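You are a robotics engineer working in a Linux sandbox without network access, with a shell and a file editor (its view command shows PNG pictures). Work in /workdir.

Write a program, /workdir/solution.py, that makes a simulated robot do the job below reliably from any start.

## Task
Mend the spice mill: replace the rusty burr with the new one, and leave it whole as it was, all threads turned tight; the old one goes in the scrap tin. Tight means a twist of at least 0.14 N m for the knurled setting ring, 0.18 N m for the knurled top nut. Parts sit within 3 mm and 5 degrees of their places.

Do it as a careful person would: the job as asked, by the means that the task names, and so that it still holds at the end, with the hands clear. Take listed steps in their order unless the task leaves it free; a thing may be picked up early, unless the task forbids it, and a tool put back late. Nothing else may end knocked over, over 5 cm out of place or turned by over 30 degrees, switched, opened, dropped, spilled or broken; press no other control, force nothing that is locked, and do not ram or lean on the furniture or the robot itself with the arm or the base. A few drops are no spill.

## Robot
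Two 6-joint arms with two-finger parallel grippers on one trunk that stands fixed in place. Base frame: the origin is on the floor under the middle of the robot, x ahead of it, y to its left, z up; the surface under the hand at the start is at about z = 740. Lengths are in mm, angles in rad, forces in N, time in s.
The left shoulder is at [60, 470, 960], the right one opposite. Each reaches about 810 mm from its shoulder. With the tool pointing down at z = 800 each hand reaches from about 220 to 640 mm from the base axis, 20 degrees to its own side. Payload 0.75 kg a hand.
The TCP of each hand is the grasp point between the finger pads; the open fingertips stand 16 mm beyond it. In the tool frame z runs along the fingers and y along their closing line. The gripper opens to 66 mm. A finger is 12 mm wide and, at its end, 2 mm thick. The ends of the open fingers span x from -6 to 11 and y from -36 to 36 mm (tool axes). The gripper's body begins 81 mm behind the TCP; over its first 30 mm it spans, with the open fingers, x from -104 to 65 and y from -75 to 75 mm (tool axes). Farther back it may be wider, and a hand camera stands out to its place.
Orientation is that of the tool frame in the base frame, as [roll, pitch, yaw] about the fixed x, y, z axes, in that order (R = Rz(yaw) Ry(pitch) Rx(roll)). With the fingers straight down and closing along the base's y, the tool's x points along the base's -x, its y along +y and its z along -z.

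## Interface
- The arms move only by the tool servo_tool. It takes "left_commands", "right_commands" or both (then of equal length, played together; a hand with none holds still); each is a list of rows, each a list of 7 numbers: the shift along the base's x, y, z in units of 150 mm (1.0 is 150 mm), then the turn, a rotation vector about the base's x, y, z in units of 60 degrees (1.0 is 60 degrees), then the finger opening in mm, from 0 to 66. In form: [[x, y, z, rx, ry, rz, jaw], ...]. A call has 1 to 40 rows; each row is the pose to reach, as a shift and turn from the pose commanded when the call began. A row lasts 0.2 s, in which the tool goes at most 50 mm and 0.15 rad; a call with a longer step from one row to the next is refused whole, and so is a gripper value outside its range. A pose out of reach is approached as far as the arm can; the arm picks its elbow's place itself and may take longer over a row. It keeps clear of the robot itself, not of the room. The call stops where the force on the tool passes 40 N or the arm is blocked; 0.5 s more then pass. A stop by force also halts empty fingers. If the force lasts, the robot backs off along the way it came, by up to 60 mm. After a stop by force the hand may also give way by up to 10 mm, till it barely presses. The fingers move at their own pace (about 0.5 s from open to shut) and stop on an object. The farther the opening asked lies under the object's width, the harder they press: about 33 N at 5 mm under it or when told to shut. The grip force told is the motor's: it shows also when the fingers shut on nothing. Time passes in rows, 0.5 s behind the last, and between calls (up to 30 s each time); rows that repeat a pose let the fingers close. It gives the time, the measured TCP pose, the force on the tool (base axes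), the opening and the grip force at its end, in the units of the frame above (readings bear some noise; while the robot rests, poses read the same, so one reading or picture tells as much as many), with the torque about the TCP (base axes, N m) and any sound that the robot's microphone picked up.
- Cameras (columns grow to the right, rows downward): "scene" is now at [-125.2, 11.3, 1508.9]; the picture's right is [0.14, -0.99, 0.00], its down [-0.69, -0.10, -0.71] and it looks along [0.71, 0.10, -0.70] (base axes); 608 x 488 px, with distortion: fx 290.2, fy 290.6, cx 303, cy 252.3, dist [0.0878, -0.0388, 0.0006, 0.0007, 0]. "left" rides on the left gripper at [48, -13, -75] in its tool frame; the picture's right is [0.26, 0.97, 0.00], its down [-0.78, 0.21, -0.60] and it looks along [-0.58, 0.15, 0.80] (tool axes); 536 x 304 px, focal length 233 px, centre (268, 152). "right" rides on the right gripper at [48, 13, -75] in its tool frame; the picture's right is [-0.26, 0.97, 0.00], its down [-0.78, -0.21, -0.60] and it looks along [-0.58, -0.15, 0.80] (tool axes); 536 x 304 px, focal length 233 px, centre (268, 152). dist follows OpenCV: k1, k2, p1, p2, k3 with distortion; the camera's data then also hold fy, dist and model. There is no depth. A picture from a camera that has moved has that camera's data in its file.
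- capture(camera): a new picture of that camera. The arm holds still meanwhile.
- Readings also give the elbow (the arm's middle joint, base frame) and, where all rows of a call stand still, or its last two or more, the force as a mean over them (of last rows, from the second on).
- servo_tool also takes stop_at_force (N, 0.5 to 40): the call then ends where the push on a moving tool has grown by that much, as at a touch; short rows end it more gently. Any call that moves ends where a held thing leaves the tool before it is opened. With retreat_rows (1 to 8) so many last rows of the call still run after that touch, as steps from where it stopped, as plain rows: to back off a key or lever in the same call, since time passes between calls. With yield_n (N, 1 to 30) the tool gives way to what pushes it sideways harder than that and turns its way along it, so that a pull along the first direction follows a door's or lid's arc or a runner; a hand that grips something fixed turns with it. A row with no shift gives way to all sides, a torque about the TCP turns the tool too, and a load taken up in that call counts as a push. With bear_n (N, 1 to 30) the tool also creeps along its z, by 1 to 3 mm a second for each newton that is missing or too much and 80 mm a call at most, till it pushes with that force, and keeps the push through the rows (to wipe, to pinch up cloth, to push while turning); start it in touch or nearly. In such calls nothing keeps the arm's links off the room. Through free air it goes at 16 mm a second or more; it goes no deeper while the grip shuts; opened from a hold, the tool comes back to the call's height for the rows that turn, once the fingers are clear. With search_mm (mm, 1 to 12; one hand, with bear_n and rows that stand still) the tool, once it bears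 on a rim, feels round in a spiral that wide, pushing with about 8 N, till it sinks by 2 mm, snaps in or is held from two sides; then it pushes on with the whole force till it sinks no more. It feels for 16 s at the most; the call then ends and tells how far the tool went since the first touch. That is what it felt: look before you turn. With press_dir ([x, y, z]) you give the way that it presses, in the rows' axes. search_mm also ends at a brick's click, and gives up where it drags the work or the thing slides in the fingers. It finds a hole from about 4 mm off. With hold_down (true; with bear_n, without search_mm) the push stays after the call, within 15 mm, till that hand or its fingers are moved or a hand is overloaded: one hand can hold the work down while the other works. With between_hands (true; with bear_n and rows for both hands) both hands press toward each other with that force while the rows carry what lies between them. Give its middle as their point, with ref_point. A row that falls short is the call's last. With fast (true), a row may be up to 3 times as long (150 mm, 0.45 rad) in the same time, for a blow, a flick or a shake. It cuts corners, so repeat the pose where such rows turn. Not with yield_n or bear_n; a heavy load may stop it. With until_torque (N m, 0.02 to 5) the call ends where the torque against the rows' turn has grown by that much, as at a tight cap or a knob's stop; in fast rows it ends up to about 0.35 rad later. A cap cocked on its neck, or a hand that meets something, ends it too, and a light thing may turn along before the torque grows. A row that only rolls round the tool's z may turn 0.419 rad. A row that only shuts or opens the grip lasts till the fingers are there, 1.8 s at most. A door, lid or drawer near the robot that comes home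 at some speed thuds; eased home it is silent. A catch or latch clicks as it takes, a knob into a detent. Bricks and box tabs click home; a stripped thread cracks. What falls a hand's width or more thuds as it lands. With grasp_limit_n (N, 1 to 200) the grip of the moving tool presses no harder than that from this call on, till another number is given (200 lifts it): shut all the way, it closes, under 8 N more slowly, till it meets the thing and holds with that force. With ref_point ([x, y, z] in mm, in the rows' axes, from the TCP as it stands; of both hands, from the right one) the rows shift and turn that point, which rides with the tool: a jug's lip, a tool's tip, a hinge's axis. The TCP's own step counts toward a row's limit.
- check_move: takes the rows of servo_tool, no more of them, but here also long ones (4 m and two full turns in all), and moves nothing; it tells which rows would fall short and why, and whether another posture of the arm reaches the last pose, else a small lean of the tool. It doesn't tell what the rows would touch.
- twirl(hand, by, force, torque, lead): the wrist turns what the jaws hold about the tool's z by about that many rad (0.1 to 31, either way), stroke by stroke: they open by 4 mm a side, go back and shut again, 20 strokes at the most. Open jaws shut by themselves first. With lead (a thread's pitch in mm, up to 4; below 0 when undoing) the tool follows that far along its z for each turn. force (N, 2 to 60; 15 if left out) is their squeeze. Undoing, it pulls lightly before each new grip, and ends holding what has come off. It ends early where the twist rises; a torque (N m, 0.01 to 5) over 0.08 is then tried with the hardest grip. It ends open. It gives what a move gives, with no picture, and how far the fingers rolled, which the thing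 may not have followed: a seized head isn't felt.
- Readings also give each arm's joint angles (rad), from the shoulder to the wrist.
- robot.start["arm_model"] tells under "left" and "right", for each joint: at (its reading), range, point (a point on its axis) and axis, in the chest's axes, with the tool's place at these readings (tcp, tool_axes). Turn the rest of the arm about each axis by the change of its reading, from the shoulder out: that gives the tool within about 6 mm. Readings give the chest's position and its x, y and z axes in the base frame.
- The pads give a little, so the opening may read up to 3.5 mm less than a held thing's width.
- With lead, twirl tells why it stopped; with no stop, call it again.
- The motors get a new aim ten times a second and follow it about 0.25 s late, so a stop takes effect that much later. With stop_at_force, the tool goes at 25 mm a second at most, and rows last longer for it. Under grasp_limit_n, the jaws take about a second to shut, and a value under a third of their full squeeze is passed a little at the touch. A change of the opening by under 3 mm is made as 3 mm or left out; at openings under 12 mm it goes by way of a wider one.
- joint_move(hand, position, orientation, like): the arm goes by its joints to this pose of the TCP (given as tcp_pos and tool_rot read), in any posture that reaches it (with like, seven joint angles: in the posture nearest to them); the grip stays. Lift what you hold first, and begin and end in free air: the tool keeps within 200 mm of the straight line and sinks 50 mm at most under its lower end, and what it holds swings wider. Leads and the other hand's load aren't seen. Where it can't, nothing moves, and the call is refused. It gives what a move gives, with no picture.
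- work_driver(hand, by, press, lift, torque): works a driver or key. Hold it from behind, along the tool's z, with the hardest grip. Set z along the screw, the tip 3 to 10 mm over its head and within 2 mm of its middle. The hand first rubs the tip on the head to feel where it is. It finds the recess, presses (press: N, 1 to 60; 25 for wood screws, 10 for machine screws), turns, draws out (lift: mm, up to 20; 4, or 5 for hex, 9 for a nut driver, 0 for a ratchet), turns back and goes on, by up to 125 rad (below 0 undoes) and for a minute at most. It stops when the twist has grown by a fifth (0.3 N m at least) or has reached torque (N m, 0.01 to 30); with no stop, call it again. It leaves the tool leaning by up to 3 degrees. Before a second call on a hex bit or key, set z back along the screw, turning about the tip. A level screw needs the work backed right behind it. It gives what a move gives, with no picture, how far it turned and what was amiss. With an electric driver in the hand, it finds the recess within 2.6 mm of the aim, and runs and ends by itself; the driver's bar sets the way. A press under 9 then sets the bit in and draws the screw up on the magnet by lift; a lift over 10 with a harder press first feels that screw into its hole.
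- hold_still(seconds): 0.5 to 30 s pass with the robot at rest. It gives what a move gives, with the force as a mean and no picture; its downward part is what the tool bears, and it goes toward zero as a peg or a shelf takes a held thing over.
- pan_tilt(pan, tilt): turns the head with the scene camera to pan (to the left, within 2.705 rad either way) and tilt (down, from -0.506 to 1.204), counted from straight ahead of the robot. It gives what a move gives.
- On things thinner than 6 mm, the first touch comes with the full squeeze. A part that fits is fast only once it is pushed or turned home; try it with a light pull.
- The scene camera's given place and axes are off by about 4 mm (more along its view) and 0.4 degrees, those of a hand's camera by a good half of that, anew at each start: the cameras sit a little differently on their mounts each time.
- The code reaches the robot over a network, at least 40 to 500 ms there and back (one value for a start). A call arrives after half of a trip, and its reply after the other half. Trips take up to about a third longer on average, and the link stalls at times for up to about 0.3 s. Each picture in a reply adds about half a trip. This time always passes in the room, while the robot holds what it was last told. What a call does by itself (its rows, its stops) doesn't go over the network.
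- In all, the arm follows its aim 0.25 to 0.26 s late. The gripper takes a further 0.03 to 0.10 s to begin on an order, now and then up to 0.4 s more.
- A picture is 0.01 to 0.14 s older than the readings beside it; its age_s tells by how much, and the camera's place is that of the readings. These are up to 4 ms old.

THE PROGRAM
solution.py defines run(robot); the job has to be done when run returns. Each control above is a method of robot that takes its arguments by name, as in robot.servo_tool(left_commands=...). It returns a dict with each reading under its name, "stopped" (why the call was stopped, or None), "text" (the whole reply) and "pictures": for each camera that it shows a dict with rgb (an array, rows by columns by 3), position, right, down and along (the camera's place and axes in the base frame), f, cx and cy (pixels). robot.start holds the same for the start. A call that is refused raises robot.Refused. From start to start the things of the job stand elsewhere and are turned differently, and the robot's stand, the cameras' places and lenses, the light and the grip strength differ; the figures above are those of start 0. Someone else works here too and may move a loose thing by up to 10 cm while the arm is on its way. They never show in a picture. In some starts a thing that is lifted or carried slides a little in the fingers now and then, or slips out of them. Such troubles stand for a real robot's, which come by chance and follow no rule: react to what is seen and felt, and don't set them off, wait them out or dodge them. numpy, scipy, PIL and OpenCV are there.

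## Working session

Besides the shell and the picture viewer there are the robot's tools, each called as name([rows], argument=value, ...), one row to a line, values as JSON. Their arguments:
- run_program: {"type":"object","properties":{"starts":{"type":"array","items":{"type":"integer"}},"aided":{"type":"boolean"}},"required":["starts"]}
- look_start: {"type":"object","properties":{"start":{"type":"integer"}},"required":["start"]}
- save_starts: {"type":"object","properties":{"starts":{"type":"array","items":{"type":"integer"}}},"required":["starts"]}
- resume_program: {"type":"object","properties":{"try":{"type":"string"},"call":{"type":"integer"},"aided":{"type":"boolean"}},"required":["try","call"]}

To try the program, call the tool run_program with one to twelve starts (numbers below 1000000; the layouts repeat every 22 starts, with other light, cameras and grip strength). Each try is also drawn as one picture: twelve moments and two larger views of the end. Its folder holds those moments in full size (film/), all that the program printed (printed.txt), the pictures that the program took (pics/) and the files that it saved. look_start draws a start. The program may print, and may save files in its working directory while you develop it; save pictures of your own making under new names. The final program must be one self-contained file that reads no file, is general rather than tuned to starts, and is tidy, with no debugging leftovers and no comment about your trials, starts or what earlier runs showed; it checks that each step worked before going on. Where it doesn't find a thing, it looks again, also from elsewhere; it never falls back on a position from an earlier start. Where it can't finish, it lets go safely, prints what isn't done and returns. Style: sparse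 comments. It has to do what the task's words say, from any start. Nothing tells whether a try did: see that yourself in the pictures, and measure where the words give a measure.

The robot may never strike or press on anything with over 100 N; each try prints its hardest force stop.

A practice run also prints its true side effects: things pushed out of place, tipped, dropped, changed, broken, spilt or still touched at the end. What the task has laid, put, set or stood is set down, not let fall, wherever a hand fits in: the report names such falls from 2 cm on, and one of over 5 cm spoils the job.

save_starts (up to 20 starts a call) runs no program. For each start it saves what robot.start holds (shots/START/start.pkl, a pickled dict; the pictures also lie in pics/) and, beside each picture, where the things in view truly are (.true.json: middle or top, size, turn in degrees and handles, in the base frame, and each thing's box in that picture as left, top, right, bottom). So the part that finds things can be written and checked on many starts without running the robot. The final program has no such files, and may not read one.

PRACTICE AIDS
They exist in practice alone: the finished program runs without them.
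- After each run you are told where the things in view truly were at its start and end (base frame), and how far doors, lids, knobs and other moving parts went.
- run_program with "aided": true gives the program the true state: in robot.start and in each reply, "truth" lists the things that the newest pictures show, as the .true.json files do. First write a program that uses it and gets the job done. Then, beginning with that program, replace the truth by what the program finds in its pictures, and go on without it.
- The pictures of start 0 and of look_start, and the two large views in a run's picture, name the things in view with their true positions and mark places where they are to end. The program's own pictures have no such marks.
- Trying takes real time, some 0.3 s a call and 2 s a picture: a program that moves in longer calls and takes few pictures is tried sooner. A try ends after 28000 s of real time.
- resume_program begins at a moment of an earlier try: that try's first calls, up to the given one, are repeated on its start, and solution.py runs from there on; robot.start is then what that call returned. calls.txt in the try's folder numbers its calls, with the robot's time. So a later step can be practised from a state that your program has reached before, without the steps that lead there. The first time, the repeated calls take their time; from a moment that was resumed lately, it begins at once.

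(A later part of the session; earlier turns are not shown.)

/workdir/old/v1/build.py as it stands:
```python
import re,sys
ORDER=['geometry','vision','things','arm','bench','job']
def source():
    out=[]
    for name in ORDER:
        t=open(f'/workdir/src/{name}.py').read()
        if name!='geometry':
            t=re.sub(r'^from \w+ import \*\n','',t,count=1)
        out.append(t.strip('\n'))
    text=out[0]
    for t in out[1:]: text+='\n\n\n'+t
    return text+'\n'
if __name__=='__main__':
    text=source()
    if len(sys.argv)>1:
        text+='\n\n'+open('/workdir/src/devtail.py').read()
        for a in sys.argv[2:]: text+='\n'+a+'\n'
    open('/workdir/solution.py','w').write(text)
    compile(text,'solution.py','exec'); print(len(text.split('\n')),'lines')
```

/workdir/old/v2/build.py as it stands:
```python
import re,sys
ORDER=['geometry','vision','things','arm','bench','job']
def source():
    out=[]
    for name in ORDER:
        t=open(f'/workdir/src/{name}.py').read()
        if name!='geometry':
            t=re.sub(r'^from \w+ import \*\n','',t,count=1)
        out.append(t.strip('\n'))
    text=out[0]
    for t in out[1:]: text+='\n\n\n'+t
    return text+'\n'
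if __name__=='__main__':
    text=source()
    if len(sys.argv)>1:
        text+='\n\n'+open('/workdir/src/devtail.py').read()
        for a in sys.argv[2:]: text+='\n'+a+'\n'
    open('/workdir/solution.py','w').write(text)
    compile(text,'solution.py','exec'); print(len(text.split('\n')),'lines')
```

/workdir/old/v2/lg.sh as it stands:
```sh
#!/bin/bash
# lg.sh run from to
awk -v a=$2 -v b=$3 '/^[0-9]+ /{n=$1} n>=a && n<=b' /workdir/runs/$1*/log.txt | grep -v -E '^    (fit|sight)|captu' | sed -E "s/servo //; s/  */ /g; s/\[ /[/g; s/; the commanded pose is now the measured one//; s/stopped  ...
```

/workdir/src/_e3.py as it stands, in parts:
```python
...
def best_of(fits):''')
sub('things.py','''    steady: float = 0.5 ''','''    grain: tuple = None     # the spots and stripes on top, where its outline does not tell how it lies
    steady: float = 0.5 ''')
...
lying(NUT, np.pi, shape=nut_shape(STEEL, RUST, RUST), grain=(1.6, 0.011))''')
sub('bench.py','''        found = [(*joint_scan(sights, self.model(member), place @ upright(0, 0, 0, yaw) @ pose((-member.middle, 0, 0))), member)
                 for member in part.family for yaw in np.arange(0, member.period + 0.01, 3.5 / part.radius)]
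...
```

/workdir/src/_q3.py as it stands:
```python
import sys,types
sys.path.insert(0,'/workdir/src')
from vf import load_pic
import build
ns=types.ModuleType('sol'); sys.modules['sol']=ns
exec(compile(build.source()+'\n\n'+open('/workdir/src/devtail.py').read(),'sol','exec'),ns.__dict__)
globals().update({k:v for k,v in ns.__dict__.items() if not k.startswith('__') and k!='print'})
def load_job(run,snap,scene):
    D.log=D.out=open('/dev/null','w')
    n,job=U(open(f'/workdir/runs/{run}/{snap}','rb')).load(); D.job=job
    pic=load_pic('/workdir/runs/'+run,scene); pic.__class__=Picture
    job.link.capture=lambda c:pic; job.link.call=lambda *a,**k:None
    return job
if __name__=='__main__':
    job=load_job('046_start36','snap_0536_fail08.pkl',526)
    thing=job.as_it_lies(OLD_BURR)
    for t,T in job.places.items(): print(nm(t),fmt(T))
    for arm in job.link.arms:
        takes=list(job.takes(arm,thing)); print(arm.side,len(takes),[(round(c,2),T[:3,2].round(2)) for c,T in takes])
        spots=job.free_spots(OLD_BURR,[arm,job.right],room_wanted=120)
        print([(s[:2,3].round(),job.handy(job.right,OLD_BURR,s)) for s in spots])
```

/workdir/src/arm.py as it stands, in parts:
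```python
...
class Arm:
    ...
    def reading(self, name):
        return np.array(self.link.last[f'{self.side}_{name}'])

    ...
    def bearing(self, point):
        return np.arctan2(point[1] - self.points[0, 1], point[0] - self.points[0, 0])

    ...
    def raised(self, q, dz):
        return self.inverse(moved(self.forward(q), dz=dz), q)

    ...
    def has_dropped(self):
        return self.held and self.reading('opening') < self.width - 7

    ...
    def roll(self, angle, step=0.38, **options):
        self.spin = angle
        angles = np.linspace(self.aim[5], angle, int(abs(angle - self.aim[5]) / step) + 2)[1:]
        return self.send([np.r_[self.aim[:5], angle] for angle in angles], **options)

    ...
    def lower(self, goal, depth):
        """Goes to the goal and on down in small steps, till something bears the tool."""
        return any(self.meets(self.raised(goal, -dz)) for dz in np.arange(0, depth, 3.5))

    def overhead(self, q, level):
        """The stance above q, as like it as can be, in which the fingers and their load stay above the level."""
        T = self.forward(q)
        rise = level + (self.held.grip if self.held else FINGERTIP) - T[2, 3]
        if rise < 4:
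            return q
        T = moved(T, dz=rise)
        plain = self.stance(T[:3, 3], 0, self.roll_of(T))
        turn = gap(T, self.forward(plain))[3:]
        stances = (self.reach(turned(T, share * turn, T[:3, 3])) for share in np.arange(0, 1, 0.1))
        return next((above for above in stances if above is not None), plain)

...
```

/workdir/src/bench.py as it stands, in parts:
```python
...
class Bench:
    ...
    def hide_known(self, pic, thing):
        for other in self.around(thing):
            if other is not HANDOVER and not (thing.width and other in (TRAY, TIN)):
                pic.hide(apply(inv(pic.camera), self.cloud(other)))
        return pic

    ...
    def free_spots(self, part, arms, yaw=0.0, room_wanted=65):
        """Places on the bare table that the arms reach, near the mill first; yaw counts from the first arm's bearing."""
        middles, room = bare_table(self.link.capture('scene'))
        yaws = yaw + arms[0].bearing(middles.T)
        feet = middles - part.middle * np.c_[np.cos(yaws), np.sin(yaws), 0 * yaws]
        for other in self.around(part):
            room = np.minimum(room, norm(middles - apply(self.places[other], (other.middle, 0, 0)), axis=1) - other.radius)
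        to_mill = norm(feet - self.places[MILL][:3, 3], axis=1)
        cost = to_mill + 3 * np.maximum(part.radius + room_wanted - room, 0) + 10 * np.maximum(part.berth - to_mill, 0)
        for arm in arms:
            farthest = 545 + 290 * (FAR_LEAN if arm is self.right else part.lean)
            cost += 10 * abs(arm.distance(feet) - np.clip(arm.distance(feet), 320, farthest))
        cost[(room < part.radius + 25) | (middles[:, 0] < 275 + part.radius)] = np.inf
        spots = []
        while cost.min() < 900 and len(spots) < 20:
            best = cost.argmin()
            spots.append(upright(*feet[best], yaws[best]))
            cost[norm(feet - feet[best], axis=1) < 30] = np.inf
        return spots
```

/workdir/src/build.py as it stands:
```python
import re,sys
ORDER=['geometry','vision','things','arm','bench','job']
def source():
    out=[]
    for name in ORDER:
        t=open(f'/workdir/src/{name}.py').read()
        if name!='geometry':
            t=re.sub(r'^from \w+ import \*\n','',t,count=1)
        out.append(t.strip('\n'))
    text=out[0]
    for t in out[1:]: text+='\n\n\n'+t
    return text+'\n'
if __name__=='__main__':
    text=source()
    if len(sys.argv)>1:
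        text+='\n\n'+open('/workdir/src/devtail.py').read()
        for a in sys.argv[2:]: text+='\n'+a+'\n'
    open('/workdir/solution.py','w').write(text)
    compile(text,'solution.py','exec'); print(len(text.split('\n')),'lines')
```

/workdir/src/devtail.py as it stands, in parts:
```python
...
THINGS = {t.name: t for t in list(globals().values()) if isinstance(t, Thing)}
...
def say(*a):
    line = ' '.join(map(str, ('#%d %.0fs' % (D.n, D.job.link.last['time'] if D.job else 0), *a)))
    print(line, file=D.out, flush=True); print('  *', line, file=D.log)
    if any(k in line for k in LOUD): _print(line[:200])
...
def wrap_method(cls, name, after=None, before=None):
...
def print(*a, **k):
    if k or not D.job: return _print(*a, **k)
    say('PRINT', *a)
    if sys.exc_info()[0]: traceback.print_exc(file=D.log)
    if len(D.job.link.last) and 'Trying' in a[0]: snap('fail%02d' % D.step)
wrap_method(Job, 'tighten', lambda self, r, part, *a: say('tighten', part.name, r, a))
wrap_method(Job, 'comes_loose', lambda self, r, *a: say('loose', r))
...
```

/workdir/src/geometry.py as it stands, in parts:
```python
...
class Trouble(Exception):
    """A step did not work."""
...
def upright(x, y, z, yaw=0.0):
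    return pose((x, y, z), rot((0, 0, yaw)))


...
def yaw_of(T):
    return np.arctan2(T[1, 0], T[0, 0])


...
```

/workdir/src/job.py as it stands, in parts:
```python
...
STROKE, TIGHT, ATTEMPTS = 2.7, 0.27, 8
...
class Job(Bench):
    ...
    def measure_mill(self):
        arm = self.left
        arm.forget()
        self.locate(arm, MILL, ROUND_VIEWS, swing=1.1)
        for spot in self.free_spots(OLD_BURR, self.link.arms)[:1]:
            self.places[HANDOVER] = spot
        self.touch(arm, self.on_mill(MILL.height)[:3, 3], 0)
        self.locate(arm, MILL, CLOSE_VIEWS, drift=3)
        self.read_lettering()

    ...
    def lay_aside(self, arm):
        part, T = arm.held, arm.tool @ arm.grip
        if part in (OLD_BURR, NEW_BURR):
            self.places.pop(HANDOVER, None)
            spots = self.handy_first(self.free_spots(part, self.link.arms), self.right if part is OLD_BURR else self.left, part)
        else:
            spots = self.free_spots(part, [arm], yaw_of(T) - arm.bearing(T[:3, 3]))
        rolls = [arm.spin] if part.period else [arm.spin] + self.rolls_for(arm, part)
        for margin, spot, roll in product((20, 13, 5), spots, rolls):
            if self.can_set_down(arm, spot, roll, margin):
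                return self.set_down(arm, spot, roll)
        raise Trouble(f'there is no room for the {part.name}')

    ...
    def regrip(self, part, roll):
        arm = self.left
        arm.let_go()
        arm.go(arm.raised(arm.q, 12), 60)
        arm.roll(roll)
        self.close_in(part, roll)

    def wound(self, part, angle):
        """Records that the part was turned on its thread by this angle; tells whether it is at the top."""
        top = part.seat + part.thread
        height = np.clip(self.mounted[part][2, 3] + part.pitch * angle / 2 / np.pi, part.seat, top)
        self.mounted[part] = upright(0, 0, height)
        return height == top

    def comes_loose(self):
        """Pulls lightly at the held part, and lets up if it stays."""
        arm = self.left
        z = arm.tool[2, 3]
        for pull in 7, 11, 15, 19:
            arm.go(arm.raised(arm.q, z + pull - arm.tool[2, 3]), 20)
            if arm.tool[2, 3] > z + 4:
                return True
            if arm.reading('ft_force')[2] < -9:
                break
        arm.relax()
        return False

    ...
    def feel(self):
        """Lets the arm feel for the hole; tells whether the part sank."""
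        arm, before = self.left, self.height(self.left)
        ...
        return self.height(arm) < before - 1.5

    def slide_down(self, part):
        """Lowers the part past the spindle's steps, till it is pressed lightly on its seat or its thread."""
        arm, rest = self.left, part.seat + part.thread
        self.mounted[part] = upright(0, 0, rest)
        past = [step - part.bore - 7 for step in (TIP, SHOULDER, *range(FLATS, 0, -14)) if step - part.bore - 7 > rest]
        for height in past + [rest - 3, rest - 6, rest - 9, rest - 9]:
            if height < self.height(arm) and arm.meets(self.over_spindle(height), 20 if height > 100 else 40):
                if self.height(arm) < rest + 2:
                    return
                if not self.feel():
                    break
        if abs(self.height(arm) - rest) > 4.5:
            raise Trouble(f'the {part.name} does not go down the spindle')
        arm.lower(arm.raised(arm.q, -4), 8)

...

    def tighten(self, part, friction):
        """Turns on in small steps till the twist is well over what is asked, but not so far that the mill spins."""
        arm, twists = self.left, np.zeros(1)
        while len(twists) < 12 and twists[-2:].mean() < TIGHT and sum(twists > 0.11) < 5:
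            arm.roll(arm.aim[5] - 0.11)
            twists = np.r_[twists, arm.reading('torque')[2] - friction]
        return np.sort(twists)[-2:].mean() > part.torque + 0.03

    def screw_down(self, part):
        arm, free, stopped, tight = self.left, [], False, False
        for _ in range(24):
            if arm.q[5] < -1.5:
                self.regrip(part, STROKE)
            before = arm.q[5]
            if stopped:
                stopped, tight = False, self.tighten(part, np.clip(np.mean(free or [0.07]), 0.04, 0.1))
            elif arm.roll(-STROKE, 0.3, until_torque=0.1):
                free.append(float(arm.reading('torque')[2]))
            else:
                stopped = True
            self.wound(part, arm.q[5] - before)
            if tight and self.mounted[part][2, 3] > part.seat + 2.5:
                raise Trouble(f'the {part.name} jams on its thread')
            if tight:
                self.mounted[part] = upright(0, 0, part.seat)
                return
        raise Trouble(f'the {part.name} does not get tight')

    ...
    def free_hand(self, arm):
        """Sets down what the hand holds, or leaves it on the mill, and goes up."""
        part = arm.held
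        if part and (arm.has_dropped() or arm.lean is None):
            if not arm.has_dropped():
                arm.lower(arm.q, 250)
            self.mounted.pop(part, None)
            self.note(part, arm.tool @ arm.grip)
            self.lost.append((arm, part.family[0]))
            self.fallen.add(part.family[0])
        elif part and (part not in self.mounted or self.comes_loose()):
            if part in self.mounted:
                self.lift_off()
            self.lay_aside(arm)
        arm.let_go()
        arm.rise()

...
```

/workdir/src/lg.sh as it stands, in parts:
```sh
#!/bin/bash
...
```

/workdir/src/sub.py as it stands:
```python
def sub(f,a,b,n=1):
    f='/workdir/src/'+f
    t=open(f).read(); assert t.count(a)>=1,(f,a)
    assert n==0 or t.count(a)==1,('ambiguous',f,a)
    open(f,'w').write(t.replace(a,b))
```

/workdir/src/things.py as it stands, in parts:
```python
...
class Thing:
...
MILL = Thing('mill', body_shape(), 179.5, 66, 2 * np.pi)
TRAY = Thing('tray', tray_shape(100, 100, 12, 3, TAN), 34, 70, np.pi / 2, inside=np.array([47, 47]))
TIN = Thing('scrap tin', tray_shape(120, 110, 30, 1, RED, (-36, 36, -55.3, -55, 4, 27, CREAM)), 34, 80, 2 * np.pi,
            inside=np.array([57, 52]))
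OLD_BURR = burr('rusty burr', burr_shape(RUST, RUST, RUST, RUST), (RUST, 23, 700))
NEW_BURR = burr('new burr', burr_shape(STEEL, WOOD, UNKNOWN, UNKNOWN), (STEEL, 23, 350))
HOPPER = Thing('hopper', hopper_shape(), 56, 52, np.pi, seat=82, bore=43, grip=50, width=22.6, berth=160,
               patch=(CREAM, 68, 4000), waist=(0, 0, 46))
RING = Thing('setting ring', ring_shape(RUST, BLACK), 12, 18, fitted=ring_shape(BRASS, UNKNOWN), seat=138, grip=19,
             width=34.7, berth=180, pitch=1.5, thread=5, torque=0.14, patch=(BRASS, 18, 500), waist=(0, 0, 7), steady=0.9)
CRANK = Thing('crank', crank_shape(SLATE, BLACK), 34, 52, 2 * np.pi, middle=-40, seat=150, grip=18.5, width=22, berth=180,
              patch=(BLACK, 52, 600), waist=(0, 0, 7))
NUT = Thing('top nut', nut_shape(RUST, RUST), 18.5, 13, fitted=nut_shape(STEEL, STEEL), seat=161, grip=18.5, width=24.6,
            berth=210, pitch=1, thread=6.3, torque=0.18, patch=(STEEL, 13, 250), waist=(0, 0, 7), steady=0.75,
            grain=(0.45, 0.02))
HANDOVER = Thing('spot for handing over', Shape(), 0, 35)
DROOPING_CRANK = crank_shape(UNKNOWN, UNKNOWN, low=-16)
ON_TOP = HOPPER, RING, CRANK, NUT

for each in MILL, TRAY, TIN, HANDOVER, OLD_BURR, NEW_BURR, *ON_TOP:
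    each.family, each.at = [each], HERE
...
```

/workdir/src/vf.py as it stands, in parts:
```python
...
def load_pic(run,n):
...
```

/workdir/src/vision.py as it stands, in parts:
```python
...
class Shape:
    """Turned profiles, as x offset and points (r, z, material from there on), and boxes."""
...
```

```bash
cd /workdir/src; ./lg.sh 049_start61 590 599 150;  ./lg.sh 049_start61 617 628 150; grep -E "^#(15[0-9]|19[5-9]|200|72[0-7]) " ../runs/049_start61/out.txt | cut -c1-150; ./lg.sh 049_start56 427 433 150
```

```text
 * #590 1178s FOUND shift left crank take [314. 82. 758.] [0. -0. -1.] side 0.00 put [329. 376. 758.] [0. 0. -1.] tilt 0
591 1183.5 l 16 p [313.3 81.2 960.1] j6 0.48 F [-2. 2.4 0.1] Tz 0.02 o 45.0
592 1186.0 l 8 p [312.4 81. 813.1] j6 0.48 F [0. -0.9 0.6] Tz 0.04 o 45.0
594 1189.1 l 7 p [314.2 79.1 768.5] j6 0.49 F [0.6 0. 0.8] Tz -0.04 o 45.0
595 1190.6 l 3 p [312.8 81.1 758.9] j6 0.49 F [1.1 -0.6 0.6] Tz 0.0 o 45.0
596 1192.1 l 2 p [312.4 81.2 758.8] j6 0.49 F [0.8 0. 0.9] Tz -0.01 o 21.8
597 1194.0 l 5 p [313.4 80. 816.4] j6 0.49 F [-0.4 1.4 -0.9] Tz 0.0 o 0.0 STOP5: the held thing left the tool
 * #597 1194s > STOP5: the held thing left the tool
598 1195.0 anchor p [312.8 81.1 816.4] j6 0.49 F [-1.2 0.1 -0.6] Tz 0.02 o 0.0
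 * #598 1195s PRINT Trying to fit the crank: the crank left the fingers.
 * #598 1195s == step 14 fit the crank wall 1670
599 1196.5 l 2 p [311.8 81.4 816.7] j6 0.49 F [-0.5 0. -0.1] Tz 0.01 o 19.0
 * #617 1253s FOUND shift left crank take [278. 97. 758.] [0. -0. -1.] side 0.00 put [344. 402. 758.] [0. 0. -1.] tilt 0
618 1260.0 l 21 p [276.7 96.1 958.6] j6 1.05 F [-0.3 1.4 0.3] Tz 0.0 o 45.0
619 1262.4 l 8 p [276.2 96.1 814.6] j6 1.04 F [0. -0.2 1.4] Tz 0.0 o 45.0
621 1265.5 l 7 p [278. 95.5 767.4] j6 1.06 F [0. 1.1 1. ] Tz -0.05 o 45.0
622 1266.9 l 3 p [277.6 95.3 759.5] j6 1.06 F [0.6 -0.8 0.4] Tz -0.03 o 45.0
623 1268.3 l 3 p [276.3 97.4 758. ] j6 1.06 F [-0.3 1.5 -0.1] Tz 0.0 o 45.0
624 1269.8 l 3 p [278.5 95.2 759. ] j6 1.06 F [-0.1 -0.3 -0.8] Tz 0.0 o 45.0
625 1271.3 l 3 p [277.2 96.9 759.4] j6 1.06 F [-0.8 0.7 0.2] Tz 0.01 o 45.0
626 1273.2 l 2 p [276.9 96.5 759.9] j6 1.06 F [-0.8 -0.3 0.4] Tz -0.03 o 21.8
627 1275.1 l 5 p [277.2 96.4 813. ] j6 1.07 F [0.2 -0.4 -1.9] Tz 0.01 o 21.8
628 1277.1 l 6 p [276.2 97.1 962.3] j6 1.07 F [0.7 -0.8 -1.5] Tz -0.04 o 21.8
#153 323s loose True
#156 326s spot top nut [380.0 380.0 740.0] yaw -57.6 tilt 0.0
#157 328s > heard: thud
#157 328s > stopped in row 6 (left hand): the held thing left the tool; the commanded pose is now the measured one
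#158 330s PRINT Trying to take off the top nut: the top nut left the fingers.
#158 330s == step 3 take off the top nut wall 526
#197 395s spot crank [369.3 367.4 740.0] yaw -11.0 tilt 0.0
#199 400s > heard: thud
#199 400s > stopped in row 4 (left hand): the held thing left the tool; the commanded pose is now the measured one
#200 401s PRINT Trying to take off the crank: the crank left the fingers.
#200 401s == step 4 take off the crank wall 615
#726 1484s > heard: thud
#726 1484s > stopped in row 8 (left hand): the held thing left the tool; the commanded pose is now the measured one
#727 1485s PRINT Trying to fit the top nut: the top nut left the fingers.
#727 1485s == step 15 fit the top nut wall 2008
 * #427 715s located new burr [295.8 -48.8 740.0] yaw 0.0 TRUE#427 [304.0, -51.0] foot 740.0 yaw 45.0 tilt 0 
428 718.1 l 5 p [296. -50.2 816.1] j6 1.17 F [-0.6 1.7 0.6] Tz -0.02 o 38.1
429 719.3 l 3 p [295.4 -48.5 785.7] j6 1.18 F [0. -1.2 1.2] Tz -0.02 o 38.1
430 720.5 l 3 p [296. -49.9 780. ] j6 1.18 F [-1. 4. 0.] Tz -0.03 o 38.1
431 721.7 l 2 p [295.6 -50.4 780.7] j6 1.18 F [0.3 -0.6 0.3] Tz 0.04 o 20.0
 shut miss [0.67 1.5 -1.4 ]
432 724.3 l 8 p [294.1 -49.5 982.1] j6 1.08 F [-0.7 1. -0.1] Tz 0.01 o 0.0 heard: thud STOP8: the held thing left the tool
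 * #432 724s > heard: thud
 * #432 724s > STOP8: the held thing left the tool
433 725.1 anchor p [293.7 -48.5 985.6] j6 1.08 F [-1.8 2.9 -1.5] Tz 0.0 o 0.0
 * #433 725s PRINT Trying to fit the new burr: the new burr left the fingers.
 * #433 725s == step 10 fit the new burr wall 1018
```

```bash
cd /workdir/src; cat > _e4.py <<'E'
from sub import sub
sub('things.py','''HANDOVER = Thing('spot for handing over', Shape(), 0, 35)
''','''HANDOVER, PARKING = Thing('room for handing over a burr', Shape(), 0, 35), Thing('room for the hopper', Shape(), 0, 52)
''')
sub('things.py','''for each in MILL, TRAY, TIN, HANDOVER, OLD_BURR''','''for each in MILL, TRAY, TIN, HANDOVER, PARKING, OLD_BURR''')
sub('bench.py','''if other is not HANDOVER and not (thing.width''','''if other.height and not (thing.width''')
sub('bench.py','''        cost[(room < part.radius + 25) | (middles[:, 0] < 275 + part.radius)] = np.inf
        spots = []
        while cost.min() < 900 and len(spots) < 20:''','''        cost += 60 * np.maximum(part.radius + 25 - room, 0)
        cost[(room < part.radius + 12) | (middles[:, 0] < 275 + part.radius)] = np.inf
        spots = []
        while cost.min() < 1500 and len(spots) < 20:''')
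sub('job.py','''        for spot in self.free_spots(OLD_BURR, self.link.arms)[:1]:
            self.places[HANDOVER] = spot
''','''        for room, part, arms in (HANDOVER, OLD_BURR, self.link.arms), (PARKING, HOPPER, [arm]):
            self.places.pop(room, None)
            for spot in self.free_spots(part, arms)[:1]:
                self.places[room] = spot
''')
sub('job.py','''        part, T = arm.held, arm.tool @ arm.grip
        if part in (OLD_BURR, NEW_BURR):
            self.places.pop(HANDOVER, None)
''','''        part, T = arm.held, arm.tool @ arm.grip
        self.places.pop({HOPPER: PARKING, OLD_BURR: HANDOVER}.get(part), None)
        if part in (OLD_BURR, NEW_BURR):
''')
sub('job.py','''        raise Trouble(f'there is no room for the {part.name}')''','''        for room in HANDOVER, PARKING:
            self.places.pop(room, None)
        raise Trouble(f'there is no room for the {part.name}')''')
sub('arm.py','''    def overhead(self, q, level):''','''    def press(self):
        self.lower(self.raised(self.q, -4), 8)

    def overhead(self, q, level):''')
sub('job.py','''does not go down the spindle')
        arm.lower(arm.raised(arm.q, -4), 8)''','''does not go down the spindle')
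        arm.press()''')
sub('job.py','''            self.feel()
            arm.lower(arm.raised(arm.q, -4), 8)''','''            self.feel()
            arm.press()''')
sub('job.py','''    def tighten(self, part, friction):
        """Turns on in small steps till the twist is well over what is asked, but not so far that the mill spins."""
        arm, twists = self.left, np.zeros(1)
''','''    def tighten(self, friction):
        """Turns on in small steps, bearing down so that the mill does not spin; gives the twist that was reached."""
        arm, twists = self.left, np.zeros(1)
        arm.press()
''')
sub('job.py','''        return np.sort(twists)[-2:].mean() > part.torque + 0.03
''','''        return np.sort(twists)[-2:].mean()
''')
sub('job.py','''        arm, free, stopped, tight = self.left, [], False, False
        for _ in range(24):
            if arm.q[5] < -1.5:
                self.regrip(part, STROKE)
            before = arm.q[5]
            if stopped:
                stopped, tight = False, self.tighten(part, np.clip(np.mean(free or [0.07]), 0.04, 0.1))
            elif arm.roll(-STROKE, 0.3, until_torque=0.1):
                free.append(float(arm.reading('torque')[2]))
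            else:
                stopped = True
            self.wound(part, arm.q[5] - before)
            if tight and self.mounted[part][2, 3] > part.seat + 2.5:
                raise Trouble(f'the {part.name} jams on its thread')
            if tight:
                self.mounted[part] = upright(0, 0, part.seat)
                return
''','''        arm, free, stopped, reached, margin = self.left, [], False, 0, 0.04
        for _ in range(24):
            if arm.q[5] < -1.5 or reached > 0.11:
                self.regrip(part, STROKE)
            before = arm.q[5]
            if stopped:
                reached = self.tighten(np.clip(np.mean(free or [0.07]), 0.04, 0.1))
                stopped = reached > 0.11
            elif arm.roll(-STROKE, 0.3, until_torque=0.1):
                free.append(float(arm.reading('torque')[2]))
            else:
                stopped = True
            self.wound(part, arm.q[5] - before)
            if reached > part.torque + margin:
                if self.mounted[part][2, 3] > part.seat + 2.5:
                    raise Trouble(f'the {part.name} jams on its thread')
                self.mounted[part] = upright(0, 0, part.seat)
                return
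            if reached > 0.11:
                margin /= 2
''')
sub('job.py','''        if part and (arm.has_dropped() or arm.lean is None):
''','''        if arm.has_dropped() and part in self.mounted and self.mounted[part][2, 3] < part.seat + part.thread:
            pass  # the fingers slid off a part that is on its thread
        elif part and (arm.has_dropped() or arm.lean is None):
''')
sub('devtail.py','''wrap_method(Job, 'tighten', lambda self, r, part, *a: say('tighten', part.name, r, a))''','''wrap_method(Job, 'tighten', lambda self, r, *a: say('tighten', self.left.held.name, r > self.left.held.torque + 0.04, a, '%.3f' % r))''')
E
python _e4.py; cat > _q10.py <<'E'
from _q3 import *
import glob,re,os
for run in sorted(glob.glob('/workdir/runs/049_start*')+glob.glob('/workdir/runs/041_start*')):
    run=os.path.basename(run)
    snap=os.path.basename(glob.glob(f'/workdir/runs/{run}/snap_*_step03.pkl')[0]); n=int(snap[5:9])
    if run<'049': continue
    scene=[int(os.path.basename(f)[:3]) for f in sorted(glob.glob(f'/workdir/runs/{run}/pics/*scene.png'))]
    THINGS['spot for handing over']=HANDOVER
    job=load_job(run,snap,max(s for s in scene if s<n)); arm=job.left
    out=[]
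    for room,part,arms in (HANDOVER,OLD_BURR,job.link.arms),(PARKING,HOPPER,[arm]):
        job.places.pop(room,None); s=job.free_spots(part,arms); job.places[room]=s[0]; out.append(s[0][:2,3].round())
    for part in NUT,CRANK,RING:
        job.link.capture=(lambda p: lambda c:p)((lambda p:(setattr(p,'__class__',Picture),p)[1])(load_pic('/workdir/runs/'+run,min(s for s in scene if s>n))))
        s=job.free_spots(part,[arm],yaw_of(job.places[MILL])-arm.bearing(job.places[MILL][:3,3])); out.append((s[0][:2,3].round(),len(s))); del job.mounted[part]; job.places[part]=s[0]
    print(run,job.places[MILL][:2,3].round(),*out)
E
python _q10.py
```

```text
Traceback (most recent call last):
  File "/workdir/src/_q10.py", line 9, in <module>
    job=load_job(run,snap,max(s for s in scene if s<n)); arm=job.left
  File "/workdir/src/_q3.py", line 11, in load_job
    pic=load_pic('/workdir/runs/'+run,scene); pic.__class__=Picture
  File "/workdir/src/vf.py", line 6, in load_pic
    f=files[calls.index(n)-len(calls)]
            ~~~~~~~~~~~^^^
ValueError: 77 is not in list
```

```bash
cd /workdir/src; sed -n 1,12p vf.py; python - <<'E'
s=open('_q10.py').read()
s=s.replace("""scene=[int(os.path.basename(f)[:3]) for f in sorted(glob.glob(f'/workdir/runs/{run}/pics/*scene.png'))]""","""scene=[int(l.split()[0]) for l in open(f'/workdir/runs/{run}/log.txt') if "'camera': 'scene'" in l]""")
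open('_q10.py','w').write(s)
E
python _q10.py
```

```text
import sys,os
from devkit import *
def load_pic(run,n):
    calls=[int(l.split()[0]) for l in open(run+'/calls.txt') if 'capture' in l]
    files=sorted(glob.glob(run+'/pics/*.png'),key=lambda f:int(os.path.basename(f).split('_')[0]))
    f=files[calls.index(n)-len(calls)]
    d=json.load(open(f[:-4]+'.json')); d['rgb']=cv2.imread(f)[...,::-1].copy()
    return Picture(d)
def shp(b,x):
    s=Shape(); s.bands,s.boxes=b,x; return s
if __name__=='__main__':
    run=glob.glob('/workdir/runs/%s*'%sys.argv[1])[0]; lo,hi=int(sys.argv[2]),int(sys.argv[3]); half=int(sys.argv[4]) if len(sys.argv)>4 else 100
049_start54 [452. 134.] [330.  40.] [330. 270.] (array([450., 345.]), 20) (array([378., 394.]), 20) (array([530., 300.]), 20)
049_start55 [464. 130.] [310. 130.] [360. 280.] (array([295.,   5.]), 20) (array([512., 304.]), 20) (array([405., 410.]), 20)
049_start56 [408.  61.] [320. -65.] [365. 240.] (array([500., 250.]), 20) (array([373., 352.]), 9) (array([570., 280.]), 20)
049_start57 [482. 168.] [355.  80.] [330. 270.] (array([410., 365.]), 20) (array([381., 433.]), 6) (array([300., 160.]), 20)
049_start58 [468.  71.] [315.  85.] [400. 240.] (array([290., 185.]), 20) (array([357., 349.]), 15) (array([545., 235.]), 20)
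049_start59 [501. 124.] [375.  35.] [355. 235.] (array([290., 120.]), 20) (array([421., 347.]), 20) (array([540., 300.]), 20)
049_start60 [399.  17.] [300. 135.] [430. 220.] (array([300., 250.]), 20) (array([378., 358.]), 20) (array([560., 255.]), 20)
049_start61 [473. 192.] [350. 100.] [365. 340.] (array([315., -10.]), 20) (array([378., 521.]), 13) (array([295., 220.]), 20)
049_start62 [521. 242.] [385. 105.] [390. 370.] (array([315., 200.]), 20) (array([388., 523.]), 14) (array([340., 270.]), 20)
049_start63 [492. 170.] [370.  75.] [395. 325.] (array([290., 230.]), 20) (array([398., 431.]), 9) (array([310., 155.]), 20)
049_start64 [464.  75.] [310.  85.] [380. 240.] (array([530., 275.]), 20) (array([399., 370.]), 20) (array([295., -20.]), 20)
049_start65 [461.  72.] [315. 120.] [415. 250.] (array([535., 300.]), 20) (array([412., 371.]), 20) (array([300., -10.]), 20)
```

```bash
cd /workdir; ls runs/049_start62/*step15*; python src/build.py dev "RESUME='/workdir/runs/049_start62/snap_0554_step15.pkl'" "LOUD=('PRINT','tighten','ERROR','inspected')"
```

```text
runs/049_start62/snap_0554_step15.pkl
1950 lines
```

resume_program(try="049_start62", call=554, aided=true)

```text
start 62: the program ran to its end; ended at 1293 s after 163 calls; force stops 0; side effects: none; picture: runs/050_start62/film.png
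truly, at the start (base frame, mm): spice mill body middle [515.0, 239.0, 826.0], turned -56.0 degrees; new burr middle [460.0, -36.0, 761.0], turned -85.0 degrees; mill hopper middle [516.0, 239.0, 850.0], turned -56.0 degrees; mill crank middle [494.0, 273.0, 907.0], turned -56.0 degrees; knurled setting ring middle [516.0, 239.0, 884.0], turned -56.0 degrees; knurled top nut middle [516.0, 239.0, 910.0], turned -56.0 degrees; rusty burr middle [516.0, 239.0, 827.0], turned -56.0 degrees; scrap tin top [626.0, -100.0, 744.0], turned -91.0 degrees; small yellow t-shirt middle [562.0, 541.0, 774.0], its own corners (two of the hem, then the upper outer ends) [[562.0, 472.0, 742.0], [562.0, 529.0, 741.0], [656.0, 570.0, 741.0], [480.0, 482.0, 745.0]], the middle of its top edge [567.0, 632.0, 741.0], 21% lying open; spare part tray middle [460.0, -36.0, 746.0], turned -85.0 degrees
truly, at the end (base frame, mm): spice mill body middle [515.0, 239.0, 826.0], turned -57.0 degrees; new burr middle [515.0, 239.0, 827.0], turned -49.0 degrees; mill hopper middle [515.0, 239.0, 850.0], turned -57.0 degrees; mill crank middle [493.0, 272.0, 907.0], turned -56.0 degrees; knurled setting ring middle [515.0, 239.0, 884.0], turned 93.0 degrees; knurled top nut middle [515.0, 239.0, 910.0], turned -147.0 degrees; rusty burr middle [627.0, -98.0, 761.0], turned -101.0 degrees; scrap tin top [626.0, -100.0, 744.0], turned -91.0 degrees; small yellow t-shirt middle [562.0, 541.0, 774.0], its own corners (two of the hem, then the upper outer ends) [[562.0, 472.0, 742.0], [562.0, 529.0, 741.0], [656.0, 570.0, 741.0], [480.0, 482.0, 745.0]], the middle of its top edge [567.0, 632.0, 741.0], 21% lying open
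#645 1168s tighten top nut True (np.float64(0.05600000000000001),) 0.279
#656 1189s inspected [519.9 239.4 740.0] yaw -55.0 tilt 0.0 hopper -0.3 crank -7.2 match 0.78 TRUE#656 [515.0, 239.0] foot 740.0 yaw -56.0 tilt 0 rel opper -1  ring 149 crank -5 p nut -90
#666 1209s inspected [520.0 239.8 740.0] yaw -55.8 tilt 0.0 hopper 0.0 crank -5.7 match 0.86 TRUE#666 [515.0, 239.0] foot 740.0 yaw -56.0 tilt 0 rel opper -1  ring 149 crank -5 p nut -90
#700 1262s tighten top nut True (np.float64(0.07),) 0.255
#711 1282s inspected [520.3 240.4 740.0] yaw -56.3 tilt 0.0 hopper 0.3 crank -0.9 match 0.90 TRUE#711 [515.0, 239.0] foot 740.0 yaw -57.0 tilt 0 rel opper 0  ring 150 crank 1 p nut -90
#717 1293s PRINT The mill is mended.
```

```bash
cd /workdir/src; python - <<'E'
from sub import sub
sub('job.py','''        part = arm.held
        if arm.has_dropped() and part in self.mounted and self.mounted[part][2, 3] < part.seat + part.thread:
            pass  # the fingers slid off a part that is on its thread
        elif part and (arm.has_dropped() or arm.lean is None):
''','''        part = None if self.is_on_thread(arm.held) else arm.held
        if part and (arm.has_dropped() or arm.lean is None):
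''')
sub('job.py','''    def comes_loose(self):''','''    def is_on_thread(self, part):
        return part in self.mounted and part.pitch and self.mounted[part][2, 3] < part.seat + part.thread

    def comes_loose(self):''')
E
sed -n '/def free_hand/,/def attempt/p' job.py; cd ..; python src/build.py dev
```

```text
    def free_hand(self, arm):
        """Sets down what the hand holds, or leaves it on the mill, and goes up."""
        part = None if self.is_on_thread(arm.held) else arm.held
        if part and (arm.has_dropped() or arm.lean is None):
            if not arm.has_dropped():
                arm.lower(arm.q, 250)
            self.mounted.pop(part, None)
            self.note(part, arm.tool @ arm.grip)
            self.lost.append((arm, part.family[0]))
            self.fallen.add(part.family[0])
        elif part and (part not in self.mounted or self.comes_loose()):
            if part in self.mounted:
                self.lift_off()
            self.lay_aside(arm)
        arm.let_go()
        arm.rise()

    def recover(self):
        for arm in self.link.arms:
            self.free_hand(arm)
            arm.anchor()
        while self.lost:
            self.find(*self.lost[-1])
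            self.lost.pop()

    def attempt(self, step, name, after_failure):
1947 lines
```

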